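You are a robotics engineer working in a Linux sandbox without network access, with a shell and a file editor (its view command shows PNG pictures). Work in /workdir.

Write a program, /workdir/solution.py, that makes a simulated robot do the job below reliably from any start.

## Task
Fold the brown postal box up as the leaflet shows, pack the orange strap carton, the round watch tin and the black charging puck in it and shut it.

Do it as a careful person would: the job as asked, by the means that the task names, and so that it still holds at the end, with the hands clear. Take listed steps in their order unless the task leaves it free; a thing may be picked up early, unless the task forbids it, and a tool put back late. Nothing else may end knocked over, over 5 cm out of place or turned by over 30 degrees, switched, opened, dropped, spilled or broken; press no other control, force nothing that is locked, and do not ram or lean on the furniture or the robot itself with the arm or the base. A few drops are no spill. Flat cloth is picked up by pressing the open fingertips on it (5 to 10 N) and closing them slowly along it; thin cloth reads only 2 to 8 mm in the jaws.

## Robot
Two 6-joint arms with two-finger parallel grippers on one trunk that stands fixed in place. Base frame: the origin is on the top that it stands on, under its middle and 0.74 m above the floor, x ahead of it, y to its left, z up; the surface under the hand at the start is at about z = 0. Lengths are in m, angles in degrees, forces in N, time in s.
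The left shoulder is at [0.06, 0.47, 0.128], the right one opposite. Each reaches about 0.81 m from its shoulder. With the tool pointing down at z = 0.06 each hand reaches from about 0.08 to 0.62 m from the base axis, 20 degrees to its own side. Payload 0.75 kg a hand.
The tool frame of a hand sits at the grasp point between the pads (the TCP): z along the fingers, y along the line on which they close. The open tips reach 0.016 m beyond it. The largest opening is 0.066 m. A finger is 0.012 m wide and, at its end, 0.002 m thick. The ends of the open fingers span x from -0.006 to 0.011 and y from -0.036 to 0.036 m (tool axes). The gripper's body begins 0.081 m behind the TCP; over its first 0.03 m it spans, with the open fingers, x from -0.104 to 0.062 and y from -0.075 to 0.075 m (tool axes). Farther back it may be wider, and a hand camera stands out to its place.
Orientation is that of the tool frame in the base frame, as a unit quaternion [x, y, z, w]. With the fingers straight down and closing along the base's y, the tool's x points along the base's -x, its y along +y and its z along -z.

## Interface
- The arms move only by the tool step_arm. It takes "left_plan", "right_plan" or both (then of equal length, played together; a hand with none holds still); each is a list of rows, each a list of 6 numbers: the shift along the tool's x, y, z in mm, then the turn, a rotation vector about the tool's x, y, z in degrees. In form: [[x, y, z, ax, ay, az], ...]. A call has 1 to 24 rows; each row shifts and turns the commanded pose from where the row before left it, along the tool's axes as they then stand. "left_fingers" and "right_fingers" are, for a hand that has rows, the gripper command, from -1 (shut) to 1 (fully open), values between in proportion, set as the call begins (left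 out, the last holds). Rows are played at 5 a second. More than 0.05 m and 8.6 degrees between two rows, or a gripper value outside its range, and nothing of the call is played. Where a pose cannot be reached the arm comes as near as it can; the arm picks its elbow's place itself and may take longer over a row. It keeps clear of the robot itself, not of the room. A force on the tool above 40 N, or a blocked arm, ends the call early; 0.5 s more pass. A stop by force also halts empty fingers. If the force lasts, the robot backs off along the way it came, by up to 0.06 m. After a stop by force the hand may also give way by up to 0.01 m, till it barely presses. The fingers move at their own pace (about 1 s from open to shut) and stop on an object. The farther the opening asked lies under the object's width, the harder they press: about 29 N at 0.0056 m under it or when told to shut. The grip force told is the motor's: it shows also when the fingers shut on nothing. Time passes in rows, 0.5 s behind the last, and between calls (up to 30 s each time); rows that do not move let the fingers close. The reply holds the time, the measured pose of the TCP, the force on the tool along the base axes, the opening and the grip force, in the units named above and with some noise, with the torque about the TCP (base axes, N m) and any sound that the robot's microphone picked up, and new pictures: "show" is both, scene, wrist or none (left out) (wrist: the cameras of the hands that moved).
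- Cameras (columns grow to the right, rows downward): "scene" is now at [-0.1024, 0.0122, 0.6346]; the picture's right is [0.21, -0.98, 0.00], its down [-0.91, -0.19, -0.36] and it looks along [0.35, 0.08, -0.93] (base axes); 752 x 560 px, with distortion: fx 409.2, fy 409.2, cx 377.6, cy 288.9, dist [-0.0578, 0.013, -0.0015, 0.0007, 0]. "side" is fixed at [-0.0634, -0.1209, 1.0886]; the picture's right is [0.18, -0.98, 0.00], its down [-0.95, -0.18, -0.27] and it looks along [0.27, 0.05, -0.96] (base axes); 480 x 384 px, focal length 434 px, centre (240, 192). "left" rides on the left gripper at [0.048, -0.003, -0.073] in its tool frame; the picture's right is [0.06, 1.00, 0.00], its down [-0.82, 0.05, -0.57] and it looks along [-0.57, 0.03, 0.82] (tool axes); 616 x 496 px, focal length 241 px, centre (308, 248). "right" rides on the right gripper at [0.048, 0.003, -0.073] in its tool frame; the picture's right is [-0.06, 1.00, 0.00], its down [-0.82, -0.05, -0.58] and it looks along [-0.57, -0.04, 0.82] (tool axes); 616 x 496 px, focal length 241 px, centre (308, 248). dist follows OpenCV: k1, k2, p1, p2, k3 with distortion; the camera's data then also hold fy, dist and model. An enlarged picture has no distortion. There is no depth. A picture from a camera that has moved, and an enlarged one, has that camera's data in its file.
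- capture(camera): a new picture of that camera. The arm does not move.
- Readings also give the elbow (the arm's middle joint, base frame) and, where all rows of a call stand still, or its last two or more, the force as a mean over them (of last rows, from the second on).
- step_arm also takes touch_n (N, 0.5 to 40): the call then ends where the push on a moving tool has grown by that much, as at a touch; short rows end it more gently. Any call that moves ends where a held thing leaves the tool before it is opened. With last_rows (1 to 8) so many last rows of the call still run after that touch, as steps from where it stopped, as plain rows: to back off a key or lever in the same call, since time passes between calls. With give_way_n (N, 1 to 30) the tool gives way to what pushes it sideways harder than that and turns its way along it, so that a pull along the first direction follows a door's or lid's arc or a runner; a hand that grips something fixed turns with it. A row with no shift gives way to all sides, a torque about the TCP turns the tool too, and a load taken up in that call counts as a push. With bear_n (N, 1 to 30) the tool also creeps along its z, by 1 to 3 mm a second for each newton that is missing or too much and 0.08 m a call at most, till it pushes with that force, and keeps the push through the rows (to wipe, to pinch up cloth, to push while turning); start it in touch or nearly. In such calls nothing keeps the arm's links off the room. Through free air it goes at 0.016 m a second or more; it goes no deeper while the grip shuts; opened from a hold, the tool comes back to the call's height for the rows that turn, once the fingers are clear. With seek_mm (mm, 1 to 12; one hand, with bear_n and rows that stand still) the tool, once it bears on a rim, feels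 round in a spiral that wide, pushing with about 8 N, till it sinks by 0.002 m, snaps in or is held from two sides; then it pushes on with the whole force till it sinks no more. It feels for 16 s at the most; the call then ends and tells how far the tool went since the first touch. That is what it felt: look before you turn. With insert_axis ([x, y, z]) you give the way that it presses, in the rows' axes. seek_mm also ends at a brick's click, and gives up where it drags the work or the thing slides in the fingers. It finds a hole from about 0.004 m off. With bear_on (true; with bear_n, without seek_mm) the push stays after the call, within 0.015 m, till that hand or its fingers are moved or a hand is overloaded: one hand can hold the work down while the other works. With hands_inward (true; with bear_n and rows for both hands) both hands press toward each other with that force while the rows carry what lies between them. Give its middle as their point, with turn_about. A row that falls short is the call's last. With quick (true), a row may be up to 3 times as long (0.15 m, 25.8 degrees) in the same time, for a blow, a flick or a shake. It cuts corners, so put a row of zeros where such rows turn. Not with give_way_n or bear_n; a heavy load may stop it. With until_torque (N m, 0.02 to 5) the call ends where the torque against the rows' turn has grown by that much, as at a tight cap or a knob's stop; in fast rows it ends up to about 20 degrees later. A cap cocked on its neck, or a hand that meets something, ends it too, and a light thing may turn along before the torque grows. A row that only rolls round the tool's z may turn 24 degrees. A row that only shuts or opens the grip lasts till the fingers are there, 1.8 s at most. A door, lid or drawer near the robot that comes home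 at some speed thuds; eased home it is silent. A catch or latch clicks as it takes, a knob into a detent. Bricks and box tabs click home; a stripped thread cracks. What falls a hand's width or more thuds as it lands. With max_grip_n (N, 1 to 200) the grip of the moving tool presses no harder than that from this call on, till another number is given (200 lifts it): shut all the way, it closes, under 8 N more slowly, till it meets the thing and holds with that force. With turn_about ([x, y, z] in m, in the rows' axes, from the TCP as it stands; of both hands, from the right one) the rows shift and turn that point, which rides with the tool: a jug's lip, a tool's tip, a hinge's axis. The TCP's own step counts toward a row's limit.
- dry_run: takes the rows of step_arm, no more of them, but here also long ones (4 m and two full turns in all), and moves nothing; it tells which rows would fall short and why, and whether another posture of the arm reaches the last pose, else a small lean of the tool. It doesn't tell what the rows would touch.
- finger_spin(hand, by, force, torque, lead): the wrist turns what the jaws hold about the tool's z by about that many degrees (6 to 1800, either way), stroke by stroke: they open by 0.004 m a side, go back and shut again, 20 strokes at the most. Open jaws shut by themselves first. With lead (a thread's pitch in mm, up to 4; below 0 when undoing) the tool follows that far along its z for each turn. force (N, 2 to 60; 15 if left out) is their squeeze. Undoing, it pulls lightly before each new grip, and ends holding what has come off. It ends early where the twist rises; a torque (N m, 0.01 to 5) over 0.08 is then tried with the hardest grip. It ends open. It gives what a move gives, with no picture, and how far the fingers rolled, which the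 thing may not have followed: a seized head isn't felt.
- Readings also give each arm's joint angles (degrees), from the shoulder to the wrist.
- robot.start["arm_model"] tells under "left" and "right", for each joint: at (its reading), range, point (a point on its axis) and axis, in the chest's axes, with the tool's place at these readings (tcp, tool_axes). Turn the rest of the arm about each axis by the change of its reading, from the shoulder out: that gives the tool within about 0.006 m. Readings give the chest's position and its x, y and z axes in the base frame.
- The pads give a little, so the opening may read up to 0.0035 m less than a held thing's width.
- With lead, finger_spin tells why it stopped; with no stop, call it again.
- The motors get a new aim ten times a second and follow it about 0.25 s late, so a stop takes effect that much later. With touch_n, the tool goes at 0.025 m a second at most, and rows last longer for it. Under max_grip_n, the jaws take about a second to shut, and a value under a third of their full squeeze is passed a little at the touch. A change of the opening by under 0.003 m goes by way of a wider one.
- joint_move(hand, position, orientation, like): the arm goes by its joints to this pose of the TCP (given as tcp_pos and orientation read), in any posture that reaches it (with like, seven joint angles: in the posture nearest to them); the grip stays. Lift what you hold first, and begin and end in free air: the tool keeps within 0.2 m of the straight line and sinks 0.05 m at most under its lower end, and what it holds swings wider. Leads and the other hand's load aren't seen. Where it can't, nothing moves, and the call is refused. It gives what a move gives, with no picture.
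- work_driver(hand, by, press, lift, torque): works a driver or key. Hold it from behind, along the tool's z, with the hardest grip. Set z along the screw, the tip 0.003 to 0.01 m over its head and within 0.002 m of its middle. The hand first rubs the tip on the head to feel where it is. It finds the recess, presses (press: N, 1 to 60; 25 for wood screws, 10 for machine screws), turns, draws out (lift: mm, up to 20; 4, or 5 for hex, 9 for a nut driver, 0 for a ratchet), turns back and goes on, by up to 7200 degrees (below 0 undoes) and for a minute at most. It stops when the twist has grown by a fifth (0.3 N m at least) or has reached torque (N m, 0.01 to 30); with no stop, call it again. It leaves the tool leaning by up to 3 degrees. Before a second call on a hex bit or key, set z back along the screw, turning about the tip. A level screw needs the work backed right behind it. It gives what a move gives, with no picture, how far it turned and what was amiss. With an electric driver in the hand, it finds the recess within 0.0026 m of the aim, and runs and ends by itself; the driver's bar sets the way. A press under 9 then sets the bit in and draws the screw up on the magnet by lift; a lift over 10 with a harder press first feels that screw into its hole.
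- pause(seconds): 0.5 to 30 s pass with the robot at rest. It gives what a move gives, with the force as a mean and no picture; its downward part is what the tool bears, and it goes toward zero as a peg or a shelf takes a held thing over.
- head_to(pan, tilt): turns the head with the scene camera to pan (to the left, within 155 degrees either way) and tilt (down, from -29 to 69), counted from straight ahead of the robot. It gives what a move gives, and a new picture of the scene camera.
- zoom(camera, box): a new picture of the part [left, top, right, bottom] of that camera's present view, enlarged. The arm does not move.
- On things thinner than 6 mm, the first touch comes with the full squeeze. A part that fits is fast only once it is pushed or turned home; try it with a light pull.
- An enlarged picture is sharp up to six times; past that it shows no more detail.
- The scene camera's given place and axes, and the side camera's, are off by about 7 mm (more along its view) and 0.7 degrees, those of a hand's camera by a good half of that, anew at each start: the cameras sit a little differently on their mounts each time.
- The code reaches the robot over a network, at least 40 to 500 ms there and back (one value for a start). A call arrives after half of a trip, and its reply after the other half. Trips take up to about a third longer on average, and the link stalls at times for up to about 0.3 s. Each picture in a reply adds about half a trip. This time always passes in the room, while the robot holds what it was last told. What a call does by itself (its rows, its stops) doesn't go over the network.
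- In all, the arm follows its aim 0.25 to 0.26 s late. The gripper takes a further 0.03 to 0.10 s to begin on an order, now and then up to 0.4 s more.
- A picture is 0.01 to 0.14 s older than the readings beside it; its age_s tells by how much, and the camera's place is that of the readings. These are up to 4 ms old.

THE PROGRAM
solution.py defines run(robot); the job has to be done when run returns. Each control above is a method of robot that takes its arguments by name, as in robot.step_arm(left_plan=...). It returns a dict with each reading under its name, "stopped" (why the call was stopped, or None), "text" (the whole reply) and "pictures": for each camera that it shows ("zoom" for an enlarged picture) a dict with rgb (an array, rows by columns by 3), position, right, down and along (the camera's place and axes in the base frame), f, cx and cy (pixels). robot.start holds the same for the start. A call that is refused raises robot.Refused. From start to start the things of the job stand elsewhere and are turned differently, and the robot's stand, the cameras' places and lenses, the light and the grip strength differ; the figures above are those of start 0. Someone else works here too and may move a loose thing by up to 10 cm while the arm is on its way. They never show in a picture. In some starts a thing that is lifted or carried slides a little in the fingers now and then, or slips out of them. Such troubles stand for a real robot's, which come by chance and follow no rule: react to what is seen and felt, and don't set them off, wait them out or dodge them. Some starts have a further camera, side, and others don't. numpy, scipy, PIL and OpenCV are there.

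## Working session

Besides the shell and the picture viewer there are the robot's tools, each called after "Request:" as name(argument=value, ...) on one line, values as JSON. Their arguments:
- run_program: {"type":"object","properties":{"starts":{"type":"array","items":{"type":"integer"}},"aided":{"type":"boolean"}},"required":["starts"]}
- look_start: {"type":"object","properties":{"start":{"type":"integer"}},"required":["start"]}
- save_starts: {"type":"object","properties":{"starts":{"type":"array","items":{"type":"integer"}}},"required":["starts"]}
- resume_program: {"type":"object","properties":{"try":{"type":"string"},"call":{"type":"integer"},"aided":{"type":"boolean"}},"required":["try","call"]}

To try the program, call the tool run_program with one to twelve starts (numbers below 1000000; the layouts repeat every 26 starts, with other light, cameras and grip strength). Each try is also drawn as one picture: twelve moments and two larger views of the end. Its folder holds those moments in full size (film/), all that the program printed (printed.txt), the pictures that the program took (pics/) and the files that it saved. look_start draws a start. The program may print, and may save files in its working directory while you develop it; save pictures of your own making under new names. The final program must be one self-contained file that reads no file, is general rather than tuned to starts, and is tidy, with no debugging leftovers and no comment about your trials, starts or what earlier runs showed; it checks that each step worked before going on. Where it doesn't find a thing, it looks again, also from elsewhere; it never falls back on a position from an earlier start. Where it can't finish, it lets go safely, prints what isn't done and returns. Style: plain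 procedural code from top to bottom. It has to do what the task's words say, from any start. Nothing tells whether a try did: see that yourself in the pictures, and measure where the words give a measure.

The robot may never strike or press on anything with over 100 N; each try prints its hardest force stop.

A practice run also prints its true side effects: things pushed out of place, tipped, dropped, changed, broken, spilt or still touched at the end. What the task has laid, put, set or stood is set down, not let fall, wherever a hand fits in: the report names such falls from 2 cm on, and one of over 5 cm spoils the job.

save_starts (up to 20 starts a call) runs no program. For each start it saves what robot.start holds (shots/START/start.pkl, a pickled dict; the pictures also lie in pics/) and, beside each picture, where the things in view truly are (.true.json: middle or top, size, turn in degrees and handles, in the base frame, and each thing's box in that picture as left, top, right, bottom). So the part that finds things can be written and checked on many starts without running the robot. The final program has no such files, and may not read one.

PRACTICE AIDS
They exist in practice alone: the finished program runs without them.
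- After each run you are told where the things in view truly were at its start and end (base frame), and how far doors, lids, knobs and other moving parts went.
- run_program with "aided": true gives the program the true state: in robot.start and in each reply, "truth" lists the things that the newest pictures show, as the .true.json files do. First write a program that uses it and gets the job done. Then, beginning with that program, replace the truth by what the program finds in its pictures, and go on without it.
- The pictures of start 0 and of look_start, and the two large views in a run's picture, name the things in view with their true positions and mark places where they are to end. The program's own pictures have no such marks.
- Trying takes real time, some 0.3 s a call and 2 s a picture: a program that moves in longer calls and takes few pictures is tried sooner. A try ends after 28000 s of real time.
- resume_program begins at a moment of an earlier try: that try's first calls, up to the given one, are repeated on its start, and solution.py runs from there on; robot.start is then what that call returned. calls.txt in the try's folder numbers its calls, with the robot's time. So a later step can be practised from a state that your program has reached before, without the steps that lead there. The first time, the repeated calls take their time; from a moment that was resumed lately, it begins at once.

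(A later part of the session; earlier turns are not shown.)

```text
truly, parts that move: brown postal box left lid wing turns from 90 (shut) to 0 (open) degrees: 0 at the start, -0.1 to 152.6 on the way, 90.4 at the end; brown postal box lid flap turns from 90 (shut) to 0 (open) degrees: 0 at the start, -45.9 to 61.3 on the way, -14.9 at the end; brown postal box left back ear turns from 90 (shut) to 0 (open) degrees: 0 at the start, -6.4 to 146.8 on the way, 84.9 at the end; brown postal box lid turns from 90 (shut) to 0 (open) degrees: 0 at the start, -6.2 to 14.6 on the way, -0.1 at the end; brown postal box back wall turns from 90 (shut) to 0 (open) degrees: -0 at the start, -0.8 to 76.7 on the way, 15.4 at the end; brown postal box left side turns from 90 (shut) to 0 (open) degrees: 0 at the start, 0 to 138.9 on the way, 89 at the end; brown postal box right lid wing turns from 90 (shut) to 0 (open) degrees: 0 at the start, 0 to 77.7 on the way, 12.8 at the end; brown postal box right back ear turns from 90 (shut) to 0 (open) degrees: 0 at the start, -5.4 to 147.2 on the way, 85.3 at the end
Letting go to try again: the arm was out of reach
Letting go to try again: the arm was out of reach
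Letting go to try again: the arm was out of reach
Stopped, as the panel ('wing', 1) stays at 14 degrees. Not done: fold the lid's wings and flap, pack the goods, shut the lid

start 115: the program ran to its end; ended at 1062 s after 499 calls; force stops 0; side effects: none; picture: runs/067_start115/film.png
truly, at the start (base frame, m): brown postal box middle [0.205, -0.108, 0.002], turned 177.0 degrees; orange strap carton middle [0.149, 0.258, 0.013], turned 110.0 degrees; brown postal box inside top [0.205, -0.109, 0.003], turned 177.0 degrees; round watch tin middle [0.076, 0.236, 0.014], turned 107.0 degrees; black charging puck middle [0.217, 0.28, 0.013], turned 107.0 degrees; brown postal box left front ear middle [0.321, -0.016, 0.002], turned to -0.0 degrees (shut 90.0, open 0.0); brown postal box wall top middle [0.212, 0.015, 0.002], turned to -0.0 degrees (shut 90.0, open 0.0); brown postal box inner wall middle [0.214, 0.042, 0.002], turned to 0.0 degrees (shut 90.0, open 0.0); brown postal box front wall middle [0.211, -0.012, 0.002], turned to -0.0 degrees (shut 90.0, open 0.0); postal box leaflet middle [0.481, -0.04, 0.133], turned -95.0 degrees; brown postal box left side middle [0.316, -0.114, 0.002], turned to 0.0 degrees (shut 90.0, open 0.0); brown postal box right front ear middle [0.1, -0.004, 0.002], turned to -0.0 degrees (shut 90.0, open 0.0); brown postal box left back ear middle [0.31, -0.209, 0.002], turned to 0.0 degrees (shut 90.0, open 0.0); brown postal box right side middle [0.095, -0.101, 0.002], turned to 0.0 degrees (shut 90.0, open 0.0); brown postal box back wall middle [0.2, -0.203, 0.002], turned to -0.0 degrees (shut 90.0, open 0.0); goods tray middle [0.149, 0.258, 0.006], turned 107.0 degrees
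truly, at the end (base frame, m): brown postal box middle [0.153, 0.014, 0.002], turned -179.0 degrees; orange strap carton middle [0.148, 0.014, 0.012], turned 91.0 degrees; brown postal box inside top [0.153, 0.013, 0.003], turned -179.0 degrees; round watch tin middle [0.193, 0.01, 0.013], turned 162.0 degrees; black charging puck middle [0.105, 0.01, 0.012], turned 163.0 degrees; goods tray middle [0.149, 0.258, 0.006], turned 107.0 degrees; brown postal box wall top middle [0.152, 0.083, 0.05], turned to 86.2 degrees (shut 90.0, open 0.0); brown postal box left front ear middle [0.209, 0.083, 0.026], turned to 89.6 degrees (shut 90.0, open 0.0); brown postal box front wall middle [0.152, 0.086, 0.026], turned to 89.4 degrees (shut 90.0, open 0.0); brown postal box inner wall middle [0.152, 0.079, 0.026], turned to 93.0 degrees (shut 90.0, open 0.0); brown postal box lid flap middle [0.152, 0.074, 0.03], turned to 86.8 degrees (shut 90.0, open 0.0); brown postal box right front ear middle [0.095, 0.082, 0.026], turned to 89.6 degrees (shut 90.0, open 0.0); brown postal box left back ear middle [0.213, -0.053, 0.026], turned to 89.4 degrees (shut 90.0, open 0.0); brown postal box back wall middle [0.154, -0.058, 0.026], turned to 87.4 degrees (shut 90.0, open 0.0); brown postal box right back ear middle [0.094, -0.055, 0.026], turned to 89.4 degrees (shut 90.0, open 0.0); brown postal box left side middle [0.24, 0.015, 0.026], turned to 89.2 degrees (shut 90.0, open 0.0)
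truly, parts that move: brown postal box left front ear turns from 90 (shut) to 0 (open) degrees: -0 at the start, -4.7 to 147.1 on the way, 89.6 at the end; brown postal box wall top turns from 90 (shut) to 0 (open) degrees: -0 at the start, -0.2 to 92.2 on the way, 86.2 at the end; brown postal box inner wall turns from 90 (shut) to 0 (open) degrees: 0 at the start, -0.4 to 110.3 on the way, 93 at the end; brown postal box front wall turns from 90 (shut) to 0 (open) degrees: -0 at the start, -0.3 to 91.1 on the way, 89.4 at the end; brown postal box left side turns from 90 (shut) to 0 (open) degrees: 0 at the start, 0 to 137.9 on the way, 89.2 at the end; brown postal box right front ear turns from 90 (shut) to 0 (open) degrees: -0 at the start, -5 to 147.7 on the way, 89.6 at the end; brown postal box left back ear turns from 90 (shut) to 0 (open) degrees: 0 at the start, -4.9 to 147.9 on the way, 89.4 at the end; brown postal box right side turns from 90 (shut) to 0 (open) degrees: 0 at the start, 0 to 138.2 on the way, 89.9 at the end
The box is folded, packed and shut.

start 116: the program ran to its end; ended at 1030 s after 479 calls; force stops 0; side effects: none; picture: runs/067_start116/film.png
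truly, at the start (base frame, m): brown postal box middle [0.156, -0.047, 0.002], turned 177.0 degrees; orange strap carton middle [0.115, 0.276, 0.013], turned -77.0 degrees; brown postal box inside top [0.156, -0.049, 0.003], turned 177.0 degrees; round watch tin middle [0.189, 0.289, 0.014], turned -80.0 degrees; black charging puck middle [0.044, 0.264, 0.013], turned -80.0 degrees; postal box leaflet middle [0.426, 0.008, 0.133], turned -86.0 degrees; brown postal box left front ear middle [0.272, 0.043, 0.002], turned to -0.0 degrees (shut 90.0, open 0.0); brown postal box left side middle [0.266, -0.054, 0.002], turned to 0.0 degrees (shut 90.0, open 0.0); brown postal box front wall middle [0.161, 0.048, 0.002], turned to -0.0 degrees (shut 90.0, open 0.0); brown postal box wall top middle [0.163, 0.076, 0.002], turned to -0.0 degrees (shut 90.0, open 0.0); brown postal box left back ear middle [0.26, -0.149, 0.002], turned to 0.0 degrees (shut 90.0, open 0.0); brown postal box inner wall middle [0.165, 0.102, 0.002], turned to 0.0 degrees (shut 90.0, open 0.0); brown postal box back wall middle [0.15, -0.143, 0.002], turned to -0.0 degrees (shut 90.0, open 0.0); brown postal box right front ear middle [0.051, 0.056, 0.002], turned to -0.0 degrees (shut 90.0, open 0.0); brown postal box right side middle [0.045, -0.041, 0.002], turned to 0.0 degrees (shut 90.0, open 0.0); brown postal box left lid wing middle [0.244, -0.242, 0.002], turned to 0.0 degrees (shut 90.0, open 0.0)
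truly, at the end (base frame, m): brown postal box middle [0.15, 0.013, 0.002], turned 179.0 degrees; orange strap carton middle [0.146, 0.012, 0.012], turned -90.0 degrees; brown postal box inside top [0.15, 0.011, 0.003], turned 179.0 degrees; round watch tin middle [0.193, 0.008, 0.013], turned -25.0 degrees; black charging puck middle [0.105, 0.008, 0.012], turned -25.0 degrees; goods tray middle [0.115, 0.276, 0.006], turned -80.0 degrees; brown postal box wall top middle [0.151, 0.081, 0.049], turned to 91.8 degrees (shut 90.0, open 0.0); brown postal box left front ear middle [0.208, 0.08, 0.026], turned to 89.6 degrees (shut 90.0, open 0.0); brown postal box front wall middle [0.151, 0.084, 0.026], turned to 89.4 degrees (shut 90.0, open 0.0); brown postal box inner wall middle [0.151, 0.077, 0.026], turned to 87.3 degrees (shut 90.0, open 0.0); brown postal box lid flap middle [0.151, 0.073, 0.028], turned to 86.1 degrees (shut 90.0, open 0.0); brown postal box right front ear middle [0.094, 0.082, 0.025], turned to 89.6 degrees (shut 90.0, open 0.0); brown postal box left back ear middle [0.209, -0.057, 0.026], turned to 89.4 degrees (shut 90.0, open 0.0); brown postal box back wall middle [0.149, -0.06, 0.026], turned to 87.4 degrees (shut 90.0, open 0.0); brown postal box right back ear middle [0.09, -0.055, 0.025], turned to 89.4 degrees (shut 90.0, open 0.0); brown postal box left side middle [0.237, 0.012, 0.026], turned to 89.8 degrees (shut 90.0, open 0.0)
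truly, parts that move: brown postal box left front ear turns from 90 (shut) to 0 (open) degrees: -0 at the start, -5.2 to 146.5 on the way, 89.6 at the end; brown postal box left side turns from 90 (shut) to 0 (open) degrees: 0 at the start, 0 to 138.3 on the way, 89.8 at the end; brown postal box front wall turns from 90 (shut) to 0 (open) degrees: -0 at the start, -0.2 to 89.9 on the way, 89.4 at the end; brown postal box wall top turns from 90 (shut) to 0 (open) degrees: -0 at the start, -0.3 to 100.4 on the way, 91.8 at the end; brown postal box left back ear turns from 90 (shut) to 0 (open) degrees: 0 at the start, -5.4 to 147 on the way, 89.4 at the end; brown postal box inner wall turns from 90 (shut) to 0 (open) degrees: 0 at the start, -0.5 to 108.5 on the way, 87.3 at the end; brown postal box back wall turns from 90 (shut) to 0 (open) degrees: -0 at the start, -2 to 90.6 on the way, 87.4 at the end; brown postal box right front ear turns from 90 (shut) to 0 (open) degrees: -0 at the start, -3.9 to 148 on the way, 89.6 at the end
Letting go to try again: the arm was stopped in row 6 (right hand): the held thing left the tool; the commanded pose is now the measured one
The box is folded, packed and shut.

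start 117: the program ran to its end; ended at 1364 s after 601 calls; force stops 0; side effects: none; picture: runs/067_start117/film.png
truly, at the start (base frame, m): brown postal box middle [0.183, -0.071, 0.002], turned 157.0 degrees; orange strap carton middle [0.164, 0.262, 0.013], turned 138.0 degrees; brown postal box inside top [0.182, -0.072, 0.003], turned 157.0 degrees; round watch tin middle [0.11, 0.208, 0.014], turned 135.0 degrees; black charging puck middle [0.215, 0.313, 0.013], turned 135.0 degrees; brown postal box left lid wing middle [0.199, -0.284, 0.002], turned to 0.0 degrees (shut 90.0, open 0.0); goods tray middle [0.164, 0.262, 0.006], turned 135.0 degrees; brown postal box left back ear middle [0.246, -0.202, 0.002], turned to 0.0 degrees (shut 90.0, open 0.0); brown postal box lid flap middle [0.074, -0.321, 0.002], turned to 0.0 degrees (shut 90.0, open 0.0); brown postal box lid middle [0.108, -0.242, 0.002], turned to 0.0 degrees (shut 90.0, open 0.0); brown postal box left side middle [0.284, -0.115, 0.002], turned to 0.0 degrees (shut 90.0, open 0.0); brown postal box back wall middle [0.144, -0.159, 0.002], turned to -0.0 degrees (shut 90.0, open 0.0)
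truly, at the end (base frame, m): brown postal box middle [0.15, 0.019, 0.002], turned -180.0 degrees; orange strap carton middle [0.145, 0.017, 0.012], turned 90.0 degrees; brown postal box inside top [0.15, 0.017, 0.003], turned -180.0 degrees; round watch tin middle [0.192, 0.012, 0.013], turned -170.0 degrees; black charging puck middle [0.104, 0.014, 0.012], turned -170.0 degrees; goods tray middle [0.164, 0.262, 0.006], turned 135.0 degrees; brown postal box wall top middle [0.15, 0.087, 0.05], turned to 86.7 degrees (shut 90.0, open 0.0); brown postal box left front ear middle [0.207, 0.087, 0.026], turned to 89.6 degrees (shut 90.0, open 0.0); brown postal box front wall middle [0.15, 0.091, 0.026], turned to 89.4 degrees (shut 90.0, open 0.0); brown postal box inner wall middle [0.15, 0.084, 0.026], turned to 92.5 degrees (shut 90.0, open 0.0); brown postal box lid flap middle [0.15, 0.079, 0.032], turned to 87.6 degrees (shut 90.0, open 0.0); brown postal box right front ear middle [0.093, 0.087, 0.025], turned to 89.6 degrees (shut 90.0, open 0.0); brown postal box left back ear middle [0.21, -0.049, 0.026], turned to 89.4 degrees (shut 90.0, open 0.0); brown postal box back wall middle [0.15, -0.054, 0.026], turned to 87.3 degrees (shut 90.0, open 0.0); brown postal box right back ear middle [0.091, -0.05, 0.025], turned to 89.4 degrees (shut 90.0, open 0.0); brown postal box left side middle [0.237, 0.019, 0.026], turned to 89.6 degrees (shut 90.0, open 0.0)
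truly, parts that move: brown postal box left lid wing turns from 90 (shut) to 0 (open) degrees: 0 at the start, 0 to 151.8 on the way, 89.8 at the end; brown postal box left back ear turns from 90 (shut) to 0 (open) degrees: 0 at the start, -6.2 to 147.2 on the way, 89.4 at the end; brown postal box lid flap turns from 90 (shut) to 0 (open) degrees: 0 at the start, -46.1 to 118.6 on the way, 87.6 at the end; brown postal box lid turns from 90 (shut) to 0 (open) degrees: 0 at the start, -8.9 to 91.9 on the way, 91.9 at the end; brown postal box left side turns from 90 (shut) to 0 (open) degrees: 0 at the start, 0 to 138.8 on the way, 89.6 at the end; brown postal box back wall turns from 90 (shut) to 0 (open) degrees: -0 at the start, -0.9 to 90.6 on the way, 87.3 at the end; brown postal box right lid wing turns from 90 (shut) to 0 (open) degrees: 0 at the start, 0 to 150.5 on the way, 89.1 at the end; brown postal box inner wall turns from 90 (shut) to 0 (open) degrees: 0 at the start, -0.4 to 111.1 on the way, 92.5 at the end
The box is folded, packed and shut.

start 118: the program ran to its end; ended at 1097 s after 502 calls; force stops 0; side effects: none; picture: runs/067_start118/film.png
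truly, at the start (base frame, m): brown postal box middle [0.169, -0.034, 0.002], turned -161.0 degrees; orange strap carton middle [0.24, 0.313, 0.013], turned 104.0 degrees; brown postal box inside top [0.169, -0.035, 0.003], turned -161.0 degrees; round watch tin middle [0.165, 0.299, 0.014], turned 101.0 degrees; black charging puck middle [0.31, 0.326, 0.013], turned 101.0 degrees; goods tray middle [0.24, 0.313, 0.006], turned 101.0 degrees; brown postal box lid flap middle [0.255, -0.292, 0.002], turned to 0.0 degrees (shut 90.0, open 0.0); brown postal box left lid wing middle [0.324, -0.181, 0.002], turned to 0.0 degrees (shut 90.0, open 0.0); brown postal box lid middle [0.228, -0.21, 0.002], turned to 0.0 degrees (shut 90.0, open 0.0); brown postal box right lid wing middle [0.134, -0.245, 0.002], turned to 0.0 degrees (shut 90.0, open 0.0); brown postal box left front ear middle [0.242, 0.094, 0.002], turned to -0.0 degrees (shut 90.0, open 0.0); brown postal box inner wall middle [0.121, 0.109, 0.002], turned to 0.0 degrees (shut 90.0, open 0.0); brown postal box left back ear middle [0.304, -0.089, 0.002], turned to 0.0 degrees (shut 90.0, open 0.0); brown postal box back wall middle [0.199, -0.124, 0.002], turned to -0.0 degrees (shut 90.0, open 0.0)
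truly, at the end (base frame, m): brown postal box middle [0.149, 0.019, 0.002], turned -180.0 degrees; orange strap carton middle [0.143, 0.017, 0.012], turned 91.0 degrees; brown postal box inside top [0.149, 0.017, 0.003], turned -180.0 degrees; round watch tin middle [0.191, 0.012, 0.013], turned 156.0 degrees; black charging puck middle [0.102, 0.014, 0.012], turned 156.0 degrees; goods tray middle [0.24, 0.313, 0.006], turned 101.0 degrees; brown postal box wall top middle [0.149, 0.087, 0.05], turned to 87.1 degrees (shut 90.0, open 0.0); brown postal box left front ear middle [0.206, 0.087, 0.026], turned to 89.6 degrees (shut 90.0, open 0.0); brown postal box front wall middle [0.149, 0.09, 0.026], turned to 89.4 degrees (shut 90.0, open 0.0); brown postal box inner wall middle [0.149, 0.083, 0.026], turned to 92.0 degrees (shut 90.0, open 0.0); brown postal box lid flap middle [0.149, 0.079, 0.027], turned to 85.8 degrees (shut 90.0, open 0.0); brown postal box right front ear middle [0.092, 0.087, 0.025], turned to 89.6 degrees (shut 90.0, open 0.0); brown postal box left back ear middle [0.209, -0.05, 0.026], turned to 89.4 degrees (shut 90.0, open 0.0); brown postal box back wall middle [0.15, -0.054, 0.026], turned to 87.4 degrees (shut 90.0, open 0.0); brown postal box right back ear middle [0.09, -0.05, 0.025], turned to 89.4 degrees (shut 90.0, open 0.0); brown postal box left side middle [0.236, 0.019, 0.026], turned to 89.8 degrees (shut 90.0, open 0.0)
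truly, parts that move: brown postal box lid flap turns from 90 (shut) to 0 (open) degrees: 0 at the start, -45.9 to 119 on the way, 85.8 at the end; brown postal box left lid wing turns from 90 (shut) to 0 (open) degrees: 0 at the start, 0 to 152 on the way, 90 at the end; brown postal box lid turns from 90 (shut) to 0 (open) degrees: 0 at the start, -6.6 to 93.8 on the way, 93.8 at the end; brown postal box right lid wing turns from 90 (shut) to 0 (open) degrees: 0 at the start, 0 to 151 on the way, 89.4 at the end; brown postal box left front ear turns from 90 (shut) to 0 (open) degrees: -0 at the start, -5.1 to 147.6 on the way, 89.6 at the end; brown postal box inner wall turns from 90 (shut) to 0 (open) degrees: 0 at the start, -0.5 to 109.8 on the way, 92 at the end; brown postal box left back ear turns from 90 (shut) to 0 (open) degrees: 0 at the start, -5.2 to 146.5 on the way, 89.4 at the end; brown postal box back wall turns from 90 (shut) to 0 (open) degrees: -0 at the start, -2.2 to 90.6 on the way, 87.4 at the end
The box is folded, packed and shut.

start 119: the program ran to its end; ended at 1325 s after 509 calls; force stops 0; side effects: none; picture: runs/067_start119/film.png
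truly, at the start (base frame, m): brown postal box middle [0.178, -0.102, 0.002], turned 146.0 degrees; orange strap carton middle [0.172, 0.243, 0.013], turned -97.0 degrees; brown postal box inside top [0.177, -0.104, 0.003], turned 146.0 degrees; round watch tin middle [0.247, 0.23, 0.014], turned -100.0 degrees; black charging puck middle [0.101, 0.254, 0.013], turned -100.0 degrees; brown postal box wall top middle [0.246, 0.0, 0.002], turned to -0.0 degrees (shut 90.0, open 0.0); brown postal box inner wall middle [0.261, 0.023, 0.002], turned to 0.0 degrees (shut 90.0, open 0.0); brown postal box front wall middle [0.23, -0.022, 0.002], turned to -0.0 degrees (shut 90.0, open 0.0); brown postal box left front ear middle [0.323, -0.082, 0.002], turned to -0.0 degrees (shut 90.0, open 0.0); postal box leaflet middle [0.483, -0.093, 0.133], turned -99.0 degrees; brown postal box left side middle [0.27, -0.163, 0.002], turned to 0.0 degrees (shut 90.0, open 0.0); brown postal box right front ear middle [0.139, 0.04, 0.002], turned to -0.0 degrees (shut 90.0, open 0.0); brown postal box right side middle [0.085, -0.041, 0.002], turned to 0.0 degrees (shut 90.0, open 0.0); brown postal box back wall middle [0.125, -0.182, 0.002], turned to -0.0 degrees (shut 90.0, open 0.0); brown postal box left back ear middle [0.217, -0.243, 0.002], turned to 0.0 degrees (shut 90.0, open 0.0); brown postal box right back ear middle [0.033, -0.12, 0.002], turned to 0.0 degrees (shut 90.0, open 0.0)
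truly, at the end (base frame, m): brown postal box middle [0.154, 0.018, 0.002], turned -179.0 degrees; orange strap carton middle [0.149, 0.016, 0.012], turned -89.0 degrees; brown postal box inside top [0.154, 0.016, 0.003], turned -179.0 degrees; round watch tin middle [0.197, 0.012, 0.013], turned -44.0 degrees; black charging puck middle [0.107, 0.012, 0.012], turned -44.0 degrees; goods tray middle [0.172, 0.243, 0.006], turned -100.0 degrees; brown postal box wall top middle [0.153, 0.086, 0.05], turned to 87.3 degrees (shut 90.0, open 0.0); brown postal box left front ear middle [0.211, 0.087, 0.026], turned to 89.6 degrees (shut 90.0, open 0.0); brown postal box front wall middle [0.153, 0.09, 0.026], turned to 89.4 degrees (shut 90.0, open 0.0); brown postal box inner wall middle [0.153, 0.083, 0.026], turned to 91.9 degrees (shut 90.0, open 0.0); brown postal box lid flap middle [0.153, 0.078, 0.027], turned to 86.0 degrees (shut 90.0, open 0.0); brown postal box right front ear middle [0.096, 0.085, 0.026], turned to 89.6 degrees (shut 90.0, open 0.0); brown postal box left back ear middle [0.215, -0.05, 0.026], turned to 89.4 degrees (shut 90.0, open 0.0); brown postal box back wall middle [0.155, -0.055, 0.026], turned to 87.5 degrees (shut 90.0, open 0.0); postal box leaflet middle [0.483, -0.093, 0.133], turned -99.0 degrees; brown postal box right back ear middle [0.096, -0.051, 0.026], turned to 89.4 degrees (shut 90.0, open 0.0)
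truly, parts that move: brown postal box wall top turns from 90 (shut) to 0 (open) degrees: -0 at the start, -0.3 to 92.6 on the way, 87.3 at the end; brown postal box inner wall turns from 90 (shut) to 0 (open) degrees: 0 at the start, -0.2 to 109.2 on the way, 91.9 at the end; brown postal box front wall turns from 90 (shut) to 0 (open) degrees: -0 at the start, -0.2 to 90.9 on the way, 89.4 at the end; brown postal box left front ear turns from 90 (shut) to 0 (open) degrees: -0 at the start, -6 to 147.6 on the way, 89.6 at the end; brown postal box left side turns from 90 (shut) to 0 (open) degrees: 0 at the start, 0 to 138.8 on the way, 89.4 at the end; brown postal box right front ear turns from 90 (shut) to 0 (open) degrees: -0 at the start, -3.3 to 147.7 on the way, 89.6 at the end; brown postal box right side turns from 90 (shut) to 0 (open) degrees: 0 at the start, 0 to 137 on the way, 89.8 at the end; brown postal box back wall turns from 90 (shut) to 0 (open) degrees: -0 at the start, -0.9 to 90.5 on the way, 87.5 at the end
The box is folded, packed and shut.

start 120: the program ran to its end; ended at 1077 s after 502 calls; force stops 0; side effects: none; picture: runs/067_start120/film.png
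truly, at the start (base frame, m): brown postal box middle [0.211, -0.019, 0.002], turned 165.0 degrees; orange strap carton middle [0.063, 0.259, 0.013], turned 11.0 degrees; brown postal box inside top [0.211, -0.021, 0.003], turned 165.0 degrees; round watch tin middle [0.052, 0.334, 0.014], turned 8.0 degrees; black charging puck middle [0.074, 0.188, 0.013], turned 8.0 degrees; brown postal box left lid wing middle [0.259, -0.228, 0.002], turned to 0.0 degrees (shut 90.0, open 0.0); brown postal box lid flap middle [0.141, -0.282, 0.002], turned to 0.0 degrees (shut 90.0, open 0.0); brown postal box left back ear middle [0.293, -0.139, 0.002], turned to 0.0 degrees (shut 90.0, open 0.0); brown postal box inner wall middle [0.25, 0.126, 0.002], turned to 0.0 degrees (shut 90.0, open 0.0); brown postal box lid middle [0.163, -0.199, 0.002], turned to 0.0 degrees (shut 90.0, open 0.0); brown postal box wall top middle [0.243, 0.1, 0.002], turned to -0.0 degrees (shut 90.0, open 0.0); goods tray middle [0.063, 0.259, 0.006], turned 8.0 degrees; brown postal box left front ear middle [0.343, 0.047, 0.002], turned to -0.0 degrees (shut 90.0, open 0.0); brown postal box front wall middle [0.236, 0.074, 0.002], turned to -0.0 degrees (shut 90.0, open 0.0)
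truly, at the end (base frame, m): brown postal box middle [0.148, 0.021, 0.002], turned 180.0 degrees; orange strap carton middle [0.143, 0.019, 0.012], turned -89.0 degrees; brown postal box inside top [0.148, 0.02, 0.003], turned 180.0 degrees; round watch tin middle [0.191, 0.016, 0.013], turned 83.0 degrees; black charging puck middle [0.1, 0.016, 0.012], turned 63.0 degrees; goods tray middle [0.063, 0.259, 0.006], turned 8.0 degrees; brown postal box wall top middle [0.148, 0.09, 0.05], turned to 89.9 degrees (shut 90.0, open 0.0); brown postal box left front ear middle [0.206, 0.09, 0.026], turned to 89.6 degrees (shut 90.0, open 0.0); brown postal box front wall middle [0.148, 0.093, 0.026], turned to 89.4 degrees (shut 90.0, open 0.0); brown postal box inner wall middle [0.148, 0.086, 0.026], turned to 89.2 degrees (shut 90.0, open 0.0); brown postal box lid flap middle [0.148, 0.081, 0.023], turned to 84.4 degrees (shut 90.0, open 0.0); brown postal box right front ear middle [0.091, 0.09, 0.026], turned to 89.6 degrees (shut 90.0, open 0.0); brown postal box left back ear middle [0.208, -0.047, 0.026], turned to 89.4 degrees (shut 90.0, open 0.0); brown postal box back wall middle [0.148, -0.051, 0.026], turned to 87.5 degrees (shut 90.0, open 0.0); brown postal box right back ear middle [0.089, -0.047, 0.025], turned to 89.4 degrees (shut 90.0, open 0.0); brown postal box left side middle [0.235, 0.021, 0.026], turned to 89.7 degrees (shut 90.0, open 0.0)
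truly, parts that move: brown postal box left lid wing turns from 90 (shut) to 0 (open) degrees: 0 at the start, 0 to 151.7 on the way, 89.8 at the end; brown postal box lid flap turns from 90 (shut) to 0 (open) degrees: 0 at the start, -46.1 to 119.3 on the way, 84.4 at the end; brown postal box left back ear turns from 90 (shut) to 0 (open) degrees: 0 at the start, -6.7 to 147.3 on the way, 89.4 at the end; brown postal box inner wall turns from 90 (shut) to 0 (open) degrees: 0 at the start, -0.6 to 108 on the way, 89.2 at the end; brown postal box lid turns from 90 (shut) to 0 (open) degrees: 0 at the start, -7 to 95.3 on the way, 95.3 at the end; brown postal box wall top turns from 90 (shut) to 0 (open) degrees: -0 at the start, -0.5 to 90 on the way, 89.9 at the end; brown postal box left front ear turns from 90 (shut) to 0 (open) degrees: -0 at the start, -6.5 to 147.8 on the way, 89.6 at the end; brown postal box front wall turns from 90 (shut) to 0 (open) degrees: -0 at the start, -0.2 to 90.5 on the way, 89.4 at the end
The box is folded, packed and shut.

start 121: the program ran to its end; ended at 1107 s after 490 calls; force stops 0; side effects: none; picture: runs/067_start121/film.png
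truly, at the start (base frame, m): brown postal box middle [0.164, -0.075, 0.002], turned 172.0 degrees; orange strap carton middle [0.293, 0.273, 0.013], turned -98.0 degrees; brown postal box inside top [0.164, -0.076, 0.003], turned 172.0 degrees; round watch tin middle [0.367, 0.258, 0.014], turned -101.0 degrees; black charging puck middle [0.222, 0.287, 0.013], turned -101.0 degrees; brown postal box left front ear middle [0.286, 0.007, 0.002], turned to -0.0 degrees (shut 90.0, open 0.0); brown postal box left side middle [0.274, -0.089, 0.002], turned to 0.0 degrees (shut 90.0, open 0.0); brown postal box front wall middle [0.177, 0.02, 0.002], turned to -0.0 degrees (shut 90.0, open 0.0); brown postal box wall top middle [0.18, 0.047, 0.002], turned to -0.0 degrees (shut 90.0, open 0.0); postal box leaflet middle [0.442, -0.125, 0.133], turned -95.0 degrees; brown postal box inner wall middle [0.184, 0.074, 0.002], turned to 0.0 degrees (shut 90.0, open 0.0); goods tray middle [0.293, 0.273, 0.006], turned -101.0 degrees; brown postal box left back ear middle [0.261, -0.184, 0.002], turned to 0.0 degrees (shut 90.0, open 0.0); brown postal box right front ear middle [0.067, 0.036, 0.002], turned to -0.0 degrees (shut 90.0, open 0.0); brown postal box back wall middle [0.151, -0.17, 0.002], turned to -0.0 degrees (shut 90.0, open 0.0); brown postal box right side middle [0.054, -0.06, 0.002], turned to 0.0 degrees (shut 90.0, open 0.0)
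truly, at the end (base frame, m): brown postal box middle [0.148, 0.015, 0.002], turned -179.0 degrees; orange strap carton middle [0.142, 0.014, 0.012], turned -89.0 degrees; brown postal box inside top [0.148, 0.013, 0.003], turned -179.0 degrees; round watch tin middle [0.189, 0.01, 0.013], turned -46.0 degrees; black charging puck middle [0.099, 0.008, 0.012], turned -46.0 degrees; goods tray middle [0.293, 0.273, 0.006], turned -101.0 degrees; brown postal box wall top middle [0.147, 0.084, 0.049], turned to 92.4 degrees (shut 90.0, open 0.0); postal box leaflet middle [0.442, -0.125, 0.133], turned -95.0 degrees; brown postal box left front ear middle [0.205, 0.084, 0.026], turned to 89.6 degrees (shut 90.0, open 0.0); brown postal box front wall middle [0.147, 0.087, 0.026], turned to 89.4 degrees (shut 90.0, open 0.0); brown postal box inner wall middle [0.148, 0.08, 0.026], turned to 86.8 degrees (shut 90.0, open 0.0); brown postal box lid flap middle [0.148, 0.075, 0.026], turned to 85.6 degrees (shut 90.0, open 0.0); brown postal box right front ear middle [0.09, 0.083, 0.026], turned to 89.6 degrees (shut 90.0, open 0.0); brown postal box left back ear middle [0.209, -0.052, 0.026], turned to 89.4 degrees (shut 90.0, open 0.0); brown postal box back wall middle [0.149, -0.058, 0.026], turned to 87.5 degrees (shut 90.0, open 0.0); brown postal box right back ear middle [0.09, -0.054, 0.026], turned to 89.4 degrees (shut 90.0, open 0.0)
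truly, parts that move: brown postal box left front ear turns from 90 (shut) to 0 (open) degrees: -0 at the start, -6 to 147 on the way, 89.6 at the end; brown postal box left side turns from 90 (shut) to 0 (open) degrees: 0 at the start, 0 to 138.8 on the way, 89.5 at the end; brown postal box front wall turns from 90 (shut) to 0 (open) degrees: -0 at the start, -0.2 to 91 on the way, 89.4 at the end; brown postal box wall top turns from 90 (shut) to 0 (open) degrees: -0 at the start, -1 to 98.2 on the way, 92.4 at the end; brown postal box inner wall turns from 90 (shut) to 0 (open) degrees: 0 at the start, -0.5 to 106.9 on the way, 86.8 at the end; brown postal box left back ear turns from 90 (shut) to 0 (open) degrees: 0 at the start, -6.2 to 146.5 on the way, 89.4 at the end; brown postal box right front ear turns from 90 (shut) to 0 (open) degrees: -0 at the start, -5.3 to 148.2 on the way, 89.6 at the end; brown postal box back wall turns from 90 (shut) to 0 (open) degrees: -0 at the start, -1.3 to 90.5 on the way, 87.5 at the end
The box is folded, packed and shut.

start 122: the program ran to its end; ended at 1031 s after 482 calls; force stops 0; side effects: none; picture: runs/067_start122/film.png
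truly, at the start (base frame, m): brown postal box middle [0.157, -0.11, 0.002], turned -170.0 degrees; orange strap carton middle [0.134, 0.251, 0.013], turned -66.0 degrees; brown postal box inside top [0.157, -0.112, 0.003], turned -170.0 degrees; round watch tin middle [0.205, 0.279, 0.014], turned -69.0 degrees; black charging puck middle [0.067, 0.225, 0.013], turned -69.0 degrees; brown postal box left front ear middle [0.248, 0.005, 0.002], turned to -0.0 degrees (shut 90.0, open 0.0); brown postal box left side middle [0.266, -0.09, 0.002], turned to 0.0 degrees (shut 90.0, open 0.0); postal box leaflet middle [0.464, -0.079, 0.133], turned -106.0 degrees; brown postal box front wall middle [0.14, -0.016, 0.002], turned to -0.0 degrees (shut 90.0, open 0.0); brown postal box wall top middle [0.135, 0.011, 0.002], turned to -0.0 degrees (shut 90.0, open 0.0); brown postal box inner wall middle [0.13, 0.038, 0.002], turned to 0.0 degrees (shut 90.0, open 0.0); brown postal box left back ear middle [0.283, -0.184, 0.002], turned to 0.0 degrees (shut 90.0, open 0.0); brown postal box back wall middle [0.174, -0.204, 0.002], turned to -0.0 degrees (shut 90.0, open 0.0); brown postal box right front ear middle [0.031, -0.034, 0.002], turned to -0.0 degrees (shut 90.0, open 0.0); brown postal box right side middle [0.048, -0.13, 0.002], turned to 0.0 degrees (shut 90.0, open 0.0); brown postal box left lid wing middle [0.289, -0.278, 0.002], turned to 0.0 degrees (shut 90.0, open 0.0)
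truly, at the end (base frame, m): brown postal box middle [0.152, 0.015, 0.002], turned 180.0 degrees; orange strap carton middle [0.148, 0.014, 0.012], turned -90.0 degrees; brown postal box inside top [0.152, 0.013, 0.003], turned 180.0 degrees; round watch tin middle [0.194, 0.009, 0.013], turned -13.0 degrees; black charging puck middle [0.105, 0.009, 0.012], turned -13.0 degrees; goods tray middle [0.134, 0.251, 0.006], turned -69.0 degrees; brown postal box wall top middle [0.152, 0.083, 0.05], turned to 90.7 degrees (shut 90.0, open 0.0); brown postal box left front ear middle [0.21, 0.083, 0.026], turned to 89.6 degrees (shut 90.0, open 0.0); brown postal box front wall middle [0.152, 0.086, 0.026], turned to 89.4 degrees (shut 90.0, open 0.0); brown postal box inner wall middle [0.152, 0.079, 0.026], turned to 88.5 degrees (shut 90.0, open 0.0); brown postal box lid flap middle [0.152, 0.075, 0.03], turned to 86.9 degrees (shut 90.0, open 0.0); brown postal box right front ear middle [0.095, 0.083, 0.026], turned to 89.6 degrees (shut 90.0, open 0.0); brown postal box left back ear middle [0.211, -0.054, 0.026], turned to 89.4 degrees (shut 90.0, open 0.0); brown postal box back wall middle [0.151, -0.058, 0.026], turned to 87.3 degrees (shut 90.0, open 0.0); brown postal box right back ear middle [0.092, -0.054, 0.026], turned to 89.4 degrees (shut 90.0, open 0.0); postal box leaflet middle [0.465, -0.078, 0.133], turned -105.0 degrees
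truly, parts that move: brown postal box left front ear turns from 90 (shut) to 0 (open) degrees: -0 at the start, -6 to 147.7 on the way, 89.6 at the end; brown postal box left side turns from 90 (shut) to 0 (open) degrees: 0 at the start, 0 to 138.8 on the way, 89.2 at the end; brown postal box front wall turns from 90 (shut) to 0 (open) degrees: -0 at the start, -0.2 to 90.4 on the way, 89.4 at the end; brown postal box wall top turns from 90 (shut) to 0 (open) degrees: -0 at the start, -0.6 to 98.7 on the way, 90.7 at the end; brown postal box inner wall turns from 90 (shut) to 0 (open) degrees: 0 at the start, -0.4 to 109.5 on the way, 88.5 at the end; brown postal box left back ear turns from 90 (shut) to 0 (open) degrees: 0 at the start, -6.2 to 146.9 on the way, 89.4 at the end; brown postal box back wall turns from 90 (shut) to 0 (open) degrees: -0 at the start, -2 to 90.6 on the way, 87.3 at the end; brown postal box right front ear turns from 90 (shut) to 0 (open) degrees: -0 at the start, -3.1 to 147.6 on the way, 89.6 at the end
The box is folded, packed and shut.

start 123: the program ran to its end; ended at 1136 s after 489 calls; force stops 0; side effects: none; picture: runs/067_start123/film.png
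truly, at the start (base frame, m): brown postal box middle [0.159, -0.068, 0.002], turned 167.0 degrees; orange strap carton middle [0.206, 0.246, 0.013], turned -4.0 degrees; brown postal box inside top [0.158, -0.069, 0.003], turned 167.0 degrees; round watch tin middle [0.215, 0.322, 0.014], turned -7.0 degrees; black charging puck middle [0.197, 0.175, 0.013], turned -7.0 degrees; brown postal box left front ear middle [0.288, 0.003, 0.002], turned to -0.0 degrees (shut 90.0, open 0.0); brown postal box left side middle [0.266, -0.092, 0.002], turned to 0.0 degrees (shut 90.0, open 0.0); postal box leaflet middle [0.492, 0.017, 0.133], turned -91.0 degrees; brown postal box front wall middle [0.18, 0.026, 0.002], turned to -0.0 degrees (shut 90.0, open 0.0); brown postal box wall top middle [0.186, 0.052, 0.002], turned to -0.0 degrees (shut 90.0, open 0.0); brown postal box inner wall middle [0.192, 0.079, 0.002], turned to 0.0 degrees (shut 90.0, open 0.0); brown postal box left back ear middle [0.245, -0.185, 0.002], turned to 0.0 degrees (shut 90.0, open 0.0); brown postal box right front ear middle [0.073, 0.052, 0.002], turned to -0.0 degrees (shut 90.0, open 0.0); brown postal box back wall middle [0.137, -0.161, 0.002], turned to -0.0 degrees (shut 90.0, open 0.0); brown postal box right side middle [0.051, -0.043, 0.002], turned to 0.0 degrees (shut 90.0, open 0.0); goods tray middle [0.206, 0.246, 0.006], turned -7.0 degrees
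truly, at the end (base frame, m): brown postal box middle [0.151, 0.016, 0.002], turned -180.0 degrees; orange strap carton middle [0.146, 0.016, 0.012], turned -90.0 degrees; brown postal box inside top [0.151, 0.014, 0.003], turned -180.0 degrees; round watch tin middle [0.192, 0.011, 0.013], turned 48.0 degrees; black charging puck middle [0.103, 0.01, 0.012], turned 48.0 degrees; goods tray middle [0.206, 0.246, 0.006], turned -7.0 degrees; brown postal box wall top middle [0.151, 0.085, 0.049], turned to 94.9 degrees (shut 90.0, open 0.0); brown postal box left front ear middle [0.208, 0.085, 0.026], turned to 89.6 degrees (shut 90.0, open 0.0); brown postal box front wall middle [0.151, 0.088, 0.026], turned to 89.4 degrees (shut 90.0, open 0.0); brown postal box inner wall middle [0.151, 0.081, 0.025], turned to 84.2 degrees (shut 90.0, open 0.0); brown postal box lid flap middle [0.151, 0.076, 0.031], turned to 87.3 degrees (shut 90.0, open 0.0); brown postal box right front ear middle [0.094, 0.084, 0.025], turned to 89.6 degrees (shut 90.0, open 0.0); brown postal box left back ear middle [0.211, -0.052, 0.026], turned to 89.4 degrees (shut 90.0, open 0.0); brown postal box back wall middle [0.151, -0.057, 0.026], turned to 87.3 degrees (shut 90.0, open 0.0); brown postal box right back ear middle [0.092, -0.053, 0.025], turned to 89.4 degrees (shut 90.0, open 0.0); brown postal box left side middle [0.237, 0.016, 0.026], turned to 89.9 degrees (shut 90.0, open 0.0)
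truly, parts that move: brown postal box left front ear turns from 90 (shut) to 0 (open) degrees: -0 at the start, -5.6 to 147.3 on the way, 89.6 at the end; brown postal box left side turns from 90 (shut) to 0 (open) degrees: 0 at the start, 0 to 138.5 on the way, 89.9 at the end; brown postal box front wall turns from 90 (shut) to 0 (open) degrees: -0 at the start, -0.2 to 91 on the way, 89.4 at the end; brown postal box wall top turns from 90 (shut) to 0 (open) degrees: -0 at the start, -2.4 to 115.7 on the way, 94.9 at the end; brown postal box inner wall turns from 90 (shut) to 0 (open) degrees: 0 at the start, -0.2 to 109.6 on the way, 84.2 at the end; brown postal box left back ear turns from 90 (shut) to 0 (open) degrees: 0 at the start, -5.8 to 145.7 on the way, 89.4 at the end; brown postal box right front ear turns from 90 (shut) to 0 (open) degrees: -0 at the start, -3.9 to 146.9 on the way, 89.6 at the end; brown postal box back wall turns from 90 (shut) to 0 (open) degrees: -0 at the start, -3.3 to 90.6 on the way, 87.3 at the end
Packing the strap carton again: the strap carton has been moved
The box is folded, packed and shut.
```

View /workdir/runs/067_start114/film.png

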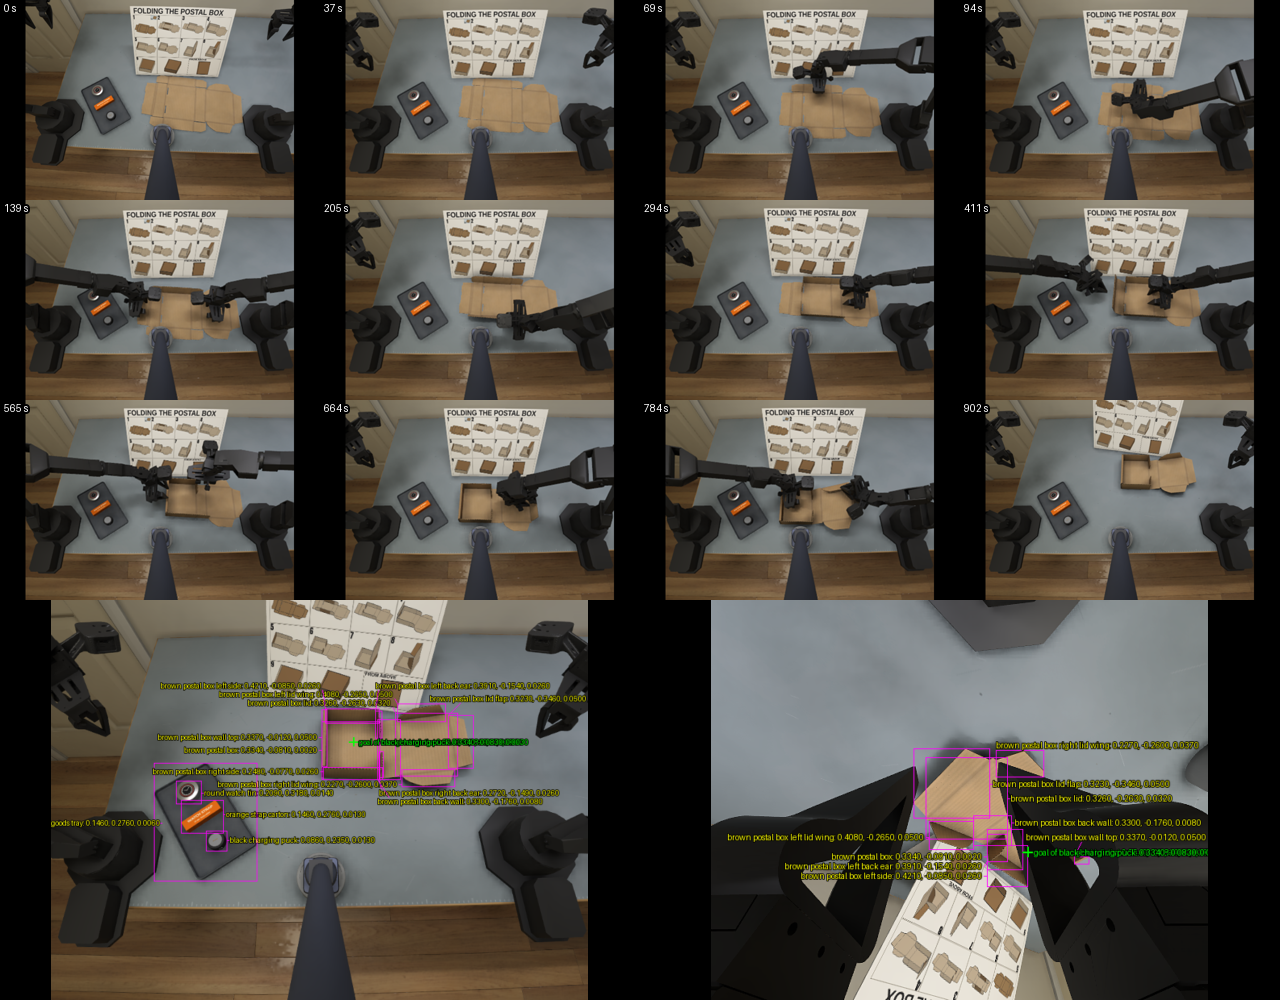

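```bash
cd /workdir; ls runs/067_start114/pics | tr '\n' ' ' | tail -c 1500; echo; sed -n '255,375p' runs/067_start114/calls.txt | cut -c1-130
```

```text
000_left.json 000_left.png 000_right.json 000_right.png 000_scene.json 000_scene.png 000_side.json 000_side.png 005_scene.json 005_scene.png 007_left.json 007_left.png 008_right.json 008_right.png 011_left.json 011_left.png 012_right.json 012_right.png 015_left.json 015_left.png 016_right.json 016_right.png 018_left.json 018_left.png 019_right.json 019_right.png 022_left.json 022_left.png 023_right.json 023_right.png 025_left.json 025_left.png 026_right.json 026_right.png 029_scene.json 029_scene.png 042_zoom.json 042_zoom.png 068_zoom.json 068_zoom.png 083_zoom.json 083_zoom.png 095_zoom.json 095_zoom.png 117_zoom.json 117_zoom.png 130_zoom.json 130_zoom.png 161_zoom.json 161_zoom.png 180_zoom.json 180_zoom.png 196_zoom.json 196_zoom.png 219_zoom.json 219_zoom.png 238_zoom.json 238_zoom.png 271_zoom.json 271_zoom.png 301_zoom.json 301_zoom.png 315_zoom.json 315_zoom.png 337_zoom.json 337_zoom.png 355_zoom.json 355_zoom.png 366_zoom.json 366_zoom.png 389_zoom.json 389_zoom.png 402_zoom.json 402_zoom.png 403_zoom.json 403_zoom.png 412_zoom.json 412_zoom.png 422_zoom.json 422_zoom.png 
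255 605.7 s joint_move
256 606.0 s zoom
257 611.6 s step_arm
258 613.0 s step_arm
259 614.8 s step_arm
260 616.5 s step_arm
261 620.4 s step_arm
262 621.7 s step_arm
263 623.1 s step_arm
264 624.5 s step_arm
265 625.7 s step_arm
266 627.3 s step_arm
267 631.1 s step_arm
268 632.1 s joint_move
269 632.4 s zoom
270 636.0 s step_arm
271 638.8 s step_arm
272 640.8 s step_arm
273 642.1 s step_arm
274 643.3 s step_arm
275 644.5 s step_arm
276 645.7 s step_arm
277 647.4 s step_arm
278 648.6 s step_arm
279 650.2 s step_arm
280 653.5 s step_arm
281 656.6 s step_arm
282 658.8 s step_arm
283 664.4 s step_arm
284 665.8 s step_arm
285 667.4 s step_arm
286 668.8 s step_arm
287 670.6 s step_arm
288 674.0 s step_arm
289 675.0 s joint_move
290 675.3 s zoom
291 679.1 s step_arm
292 680.8 s step_arm
293 683.3 s step_arm
294 687.9 s step_arm
295 690.9 s step_arm
296 696.5 s step_arm
297 702.1 s step_arm
298 703.5 s step_arm
299 707.0 s step_arm
300 708.8 s step_arm
301 710.6 s step_arm
302 713.8 s step_arm
303 714.7 s joint_move
304 717.5 s step_arm
305 721.9 s step_arm
306 722.9 s joint_move
307 723.2 s zoom
308 730.9 s step_arm
309 732.6 s step_arm
310 734.4 s step_arm
311 736.4 s step_arm
312 737.8 s step_arm
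313 739.0 s step_arm
314 740.5 s step_arm
315 744.4 s step_arm
316 745.4 s joint_move
317 745.7 s zoom
318 750.8 s step_arm
319 754.0 s step_arm
320 757.2 s step_arm
321 759.0 s step_arm
322 761.0 s step_arm
323 766.1 s step_arm
324 768.4 s step_arm
325 769.5 s step_arm
326 771.5 s step_arm
327 772.7 s step_arm
328 778.2 s step_arm
329 783.8 s step_arm
330 786.1 s step_arm
331 789.7 s step_arm
332 791.3 s step_arm
333 793.3 s step_arm
334 796.0 s step_arm
335 797.0 s joint_move
336 799.8 s step_arm
337 804.2 s step_arm
338 805.3 s joint_move
339 805.5 s zoom
340 812.8 s step_arm
341 815.8 s step_arm
342 821.0 s step_arm
343 822.8 s step_arm
344 824.8 s step_arm
345 829.0 s step_arm
346 830.8 s step_arm
347 832.1 s step_arm
348 833.3 s step_arm
349 835.4 s joint_move
350 838.3 s joint_move
351 838.6 s zoom
352 842.1 s zoom
353 850.2 s step_arm
354 853.2 s step_arm
355 857.4 s step_arm
356 859.3 s step_arm
357 861.5 s step_arm
358 866.6 s step_arm
359 867.8 s joint_move
360 868.8 s joint_move
361 869.0 s zoom
362 877.3 s step_arm
363 880.3 s step_arm
364 883.7 s step_arm
365 885.7 s step_arm
366 887.7 s step_arm
367 892.7 s step_arm
368 893.7 s joint_move
369 894.7 s joint_move
370 895.0 s zoom
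371 899.7 s step_arm
372 900.7 s joint_move
373 901.7 s joint_move
```

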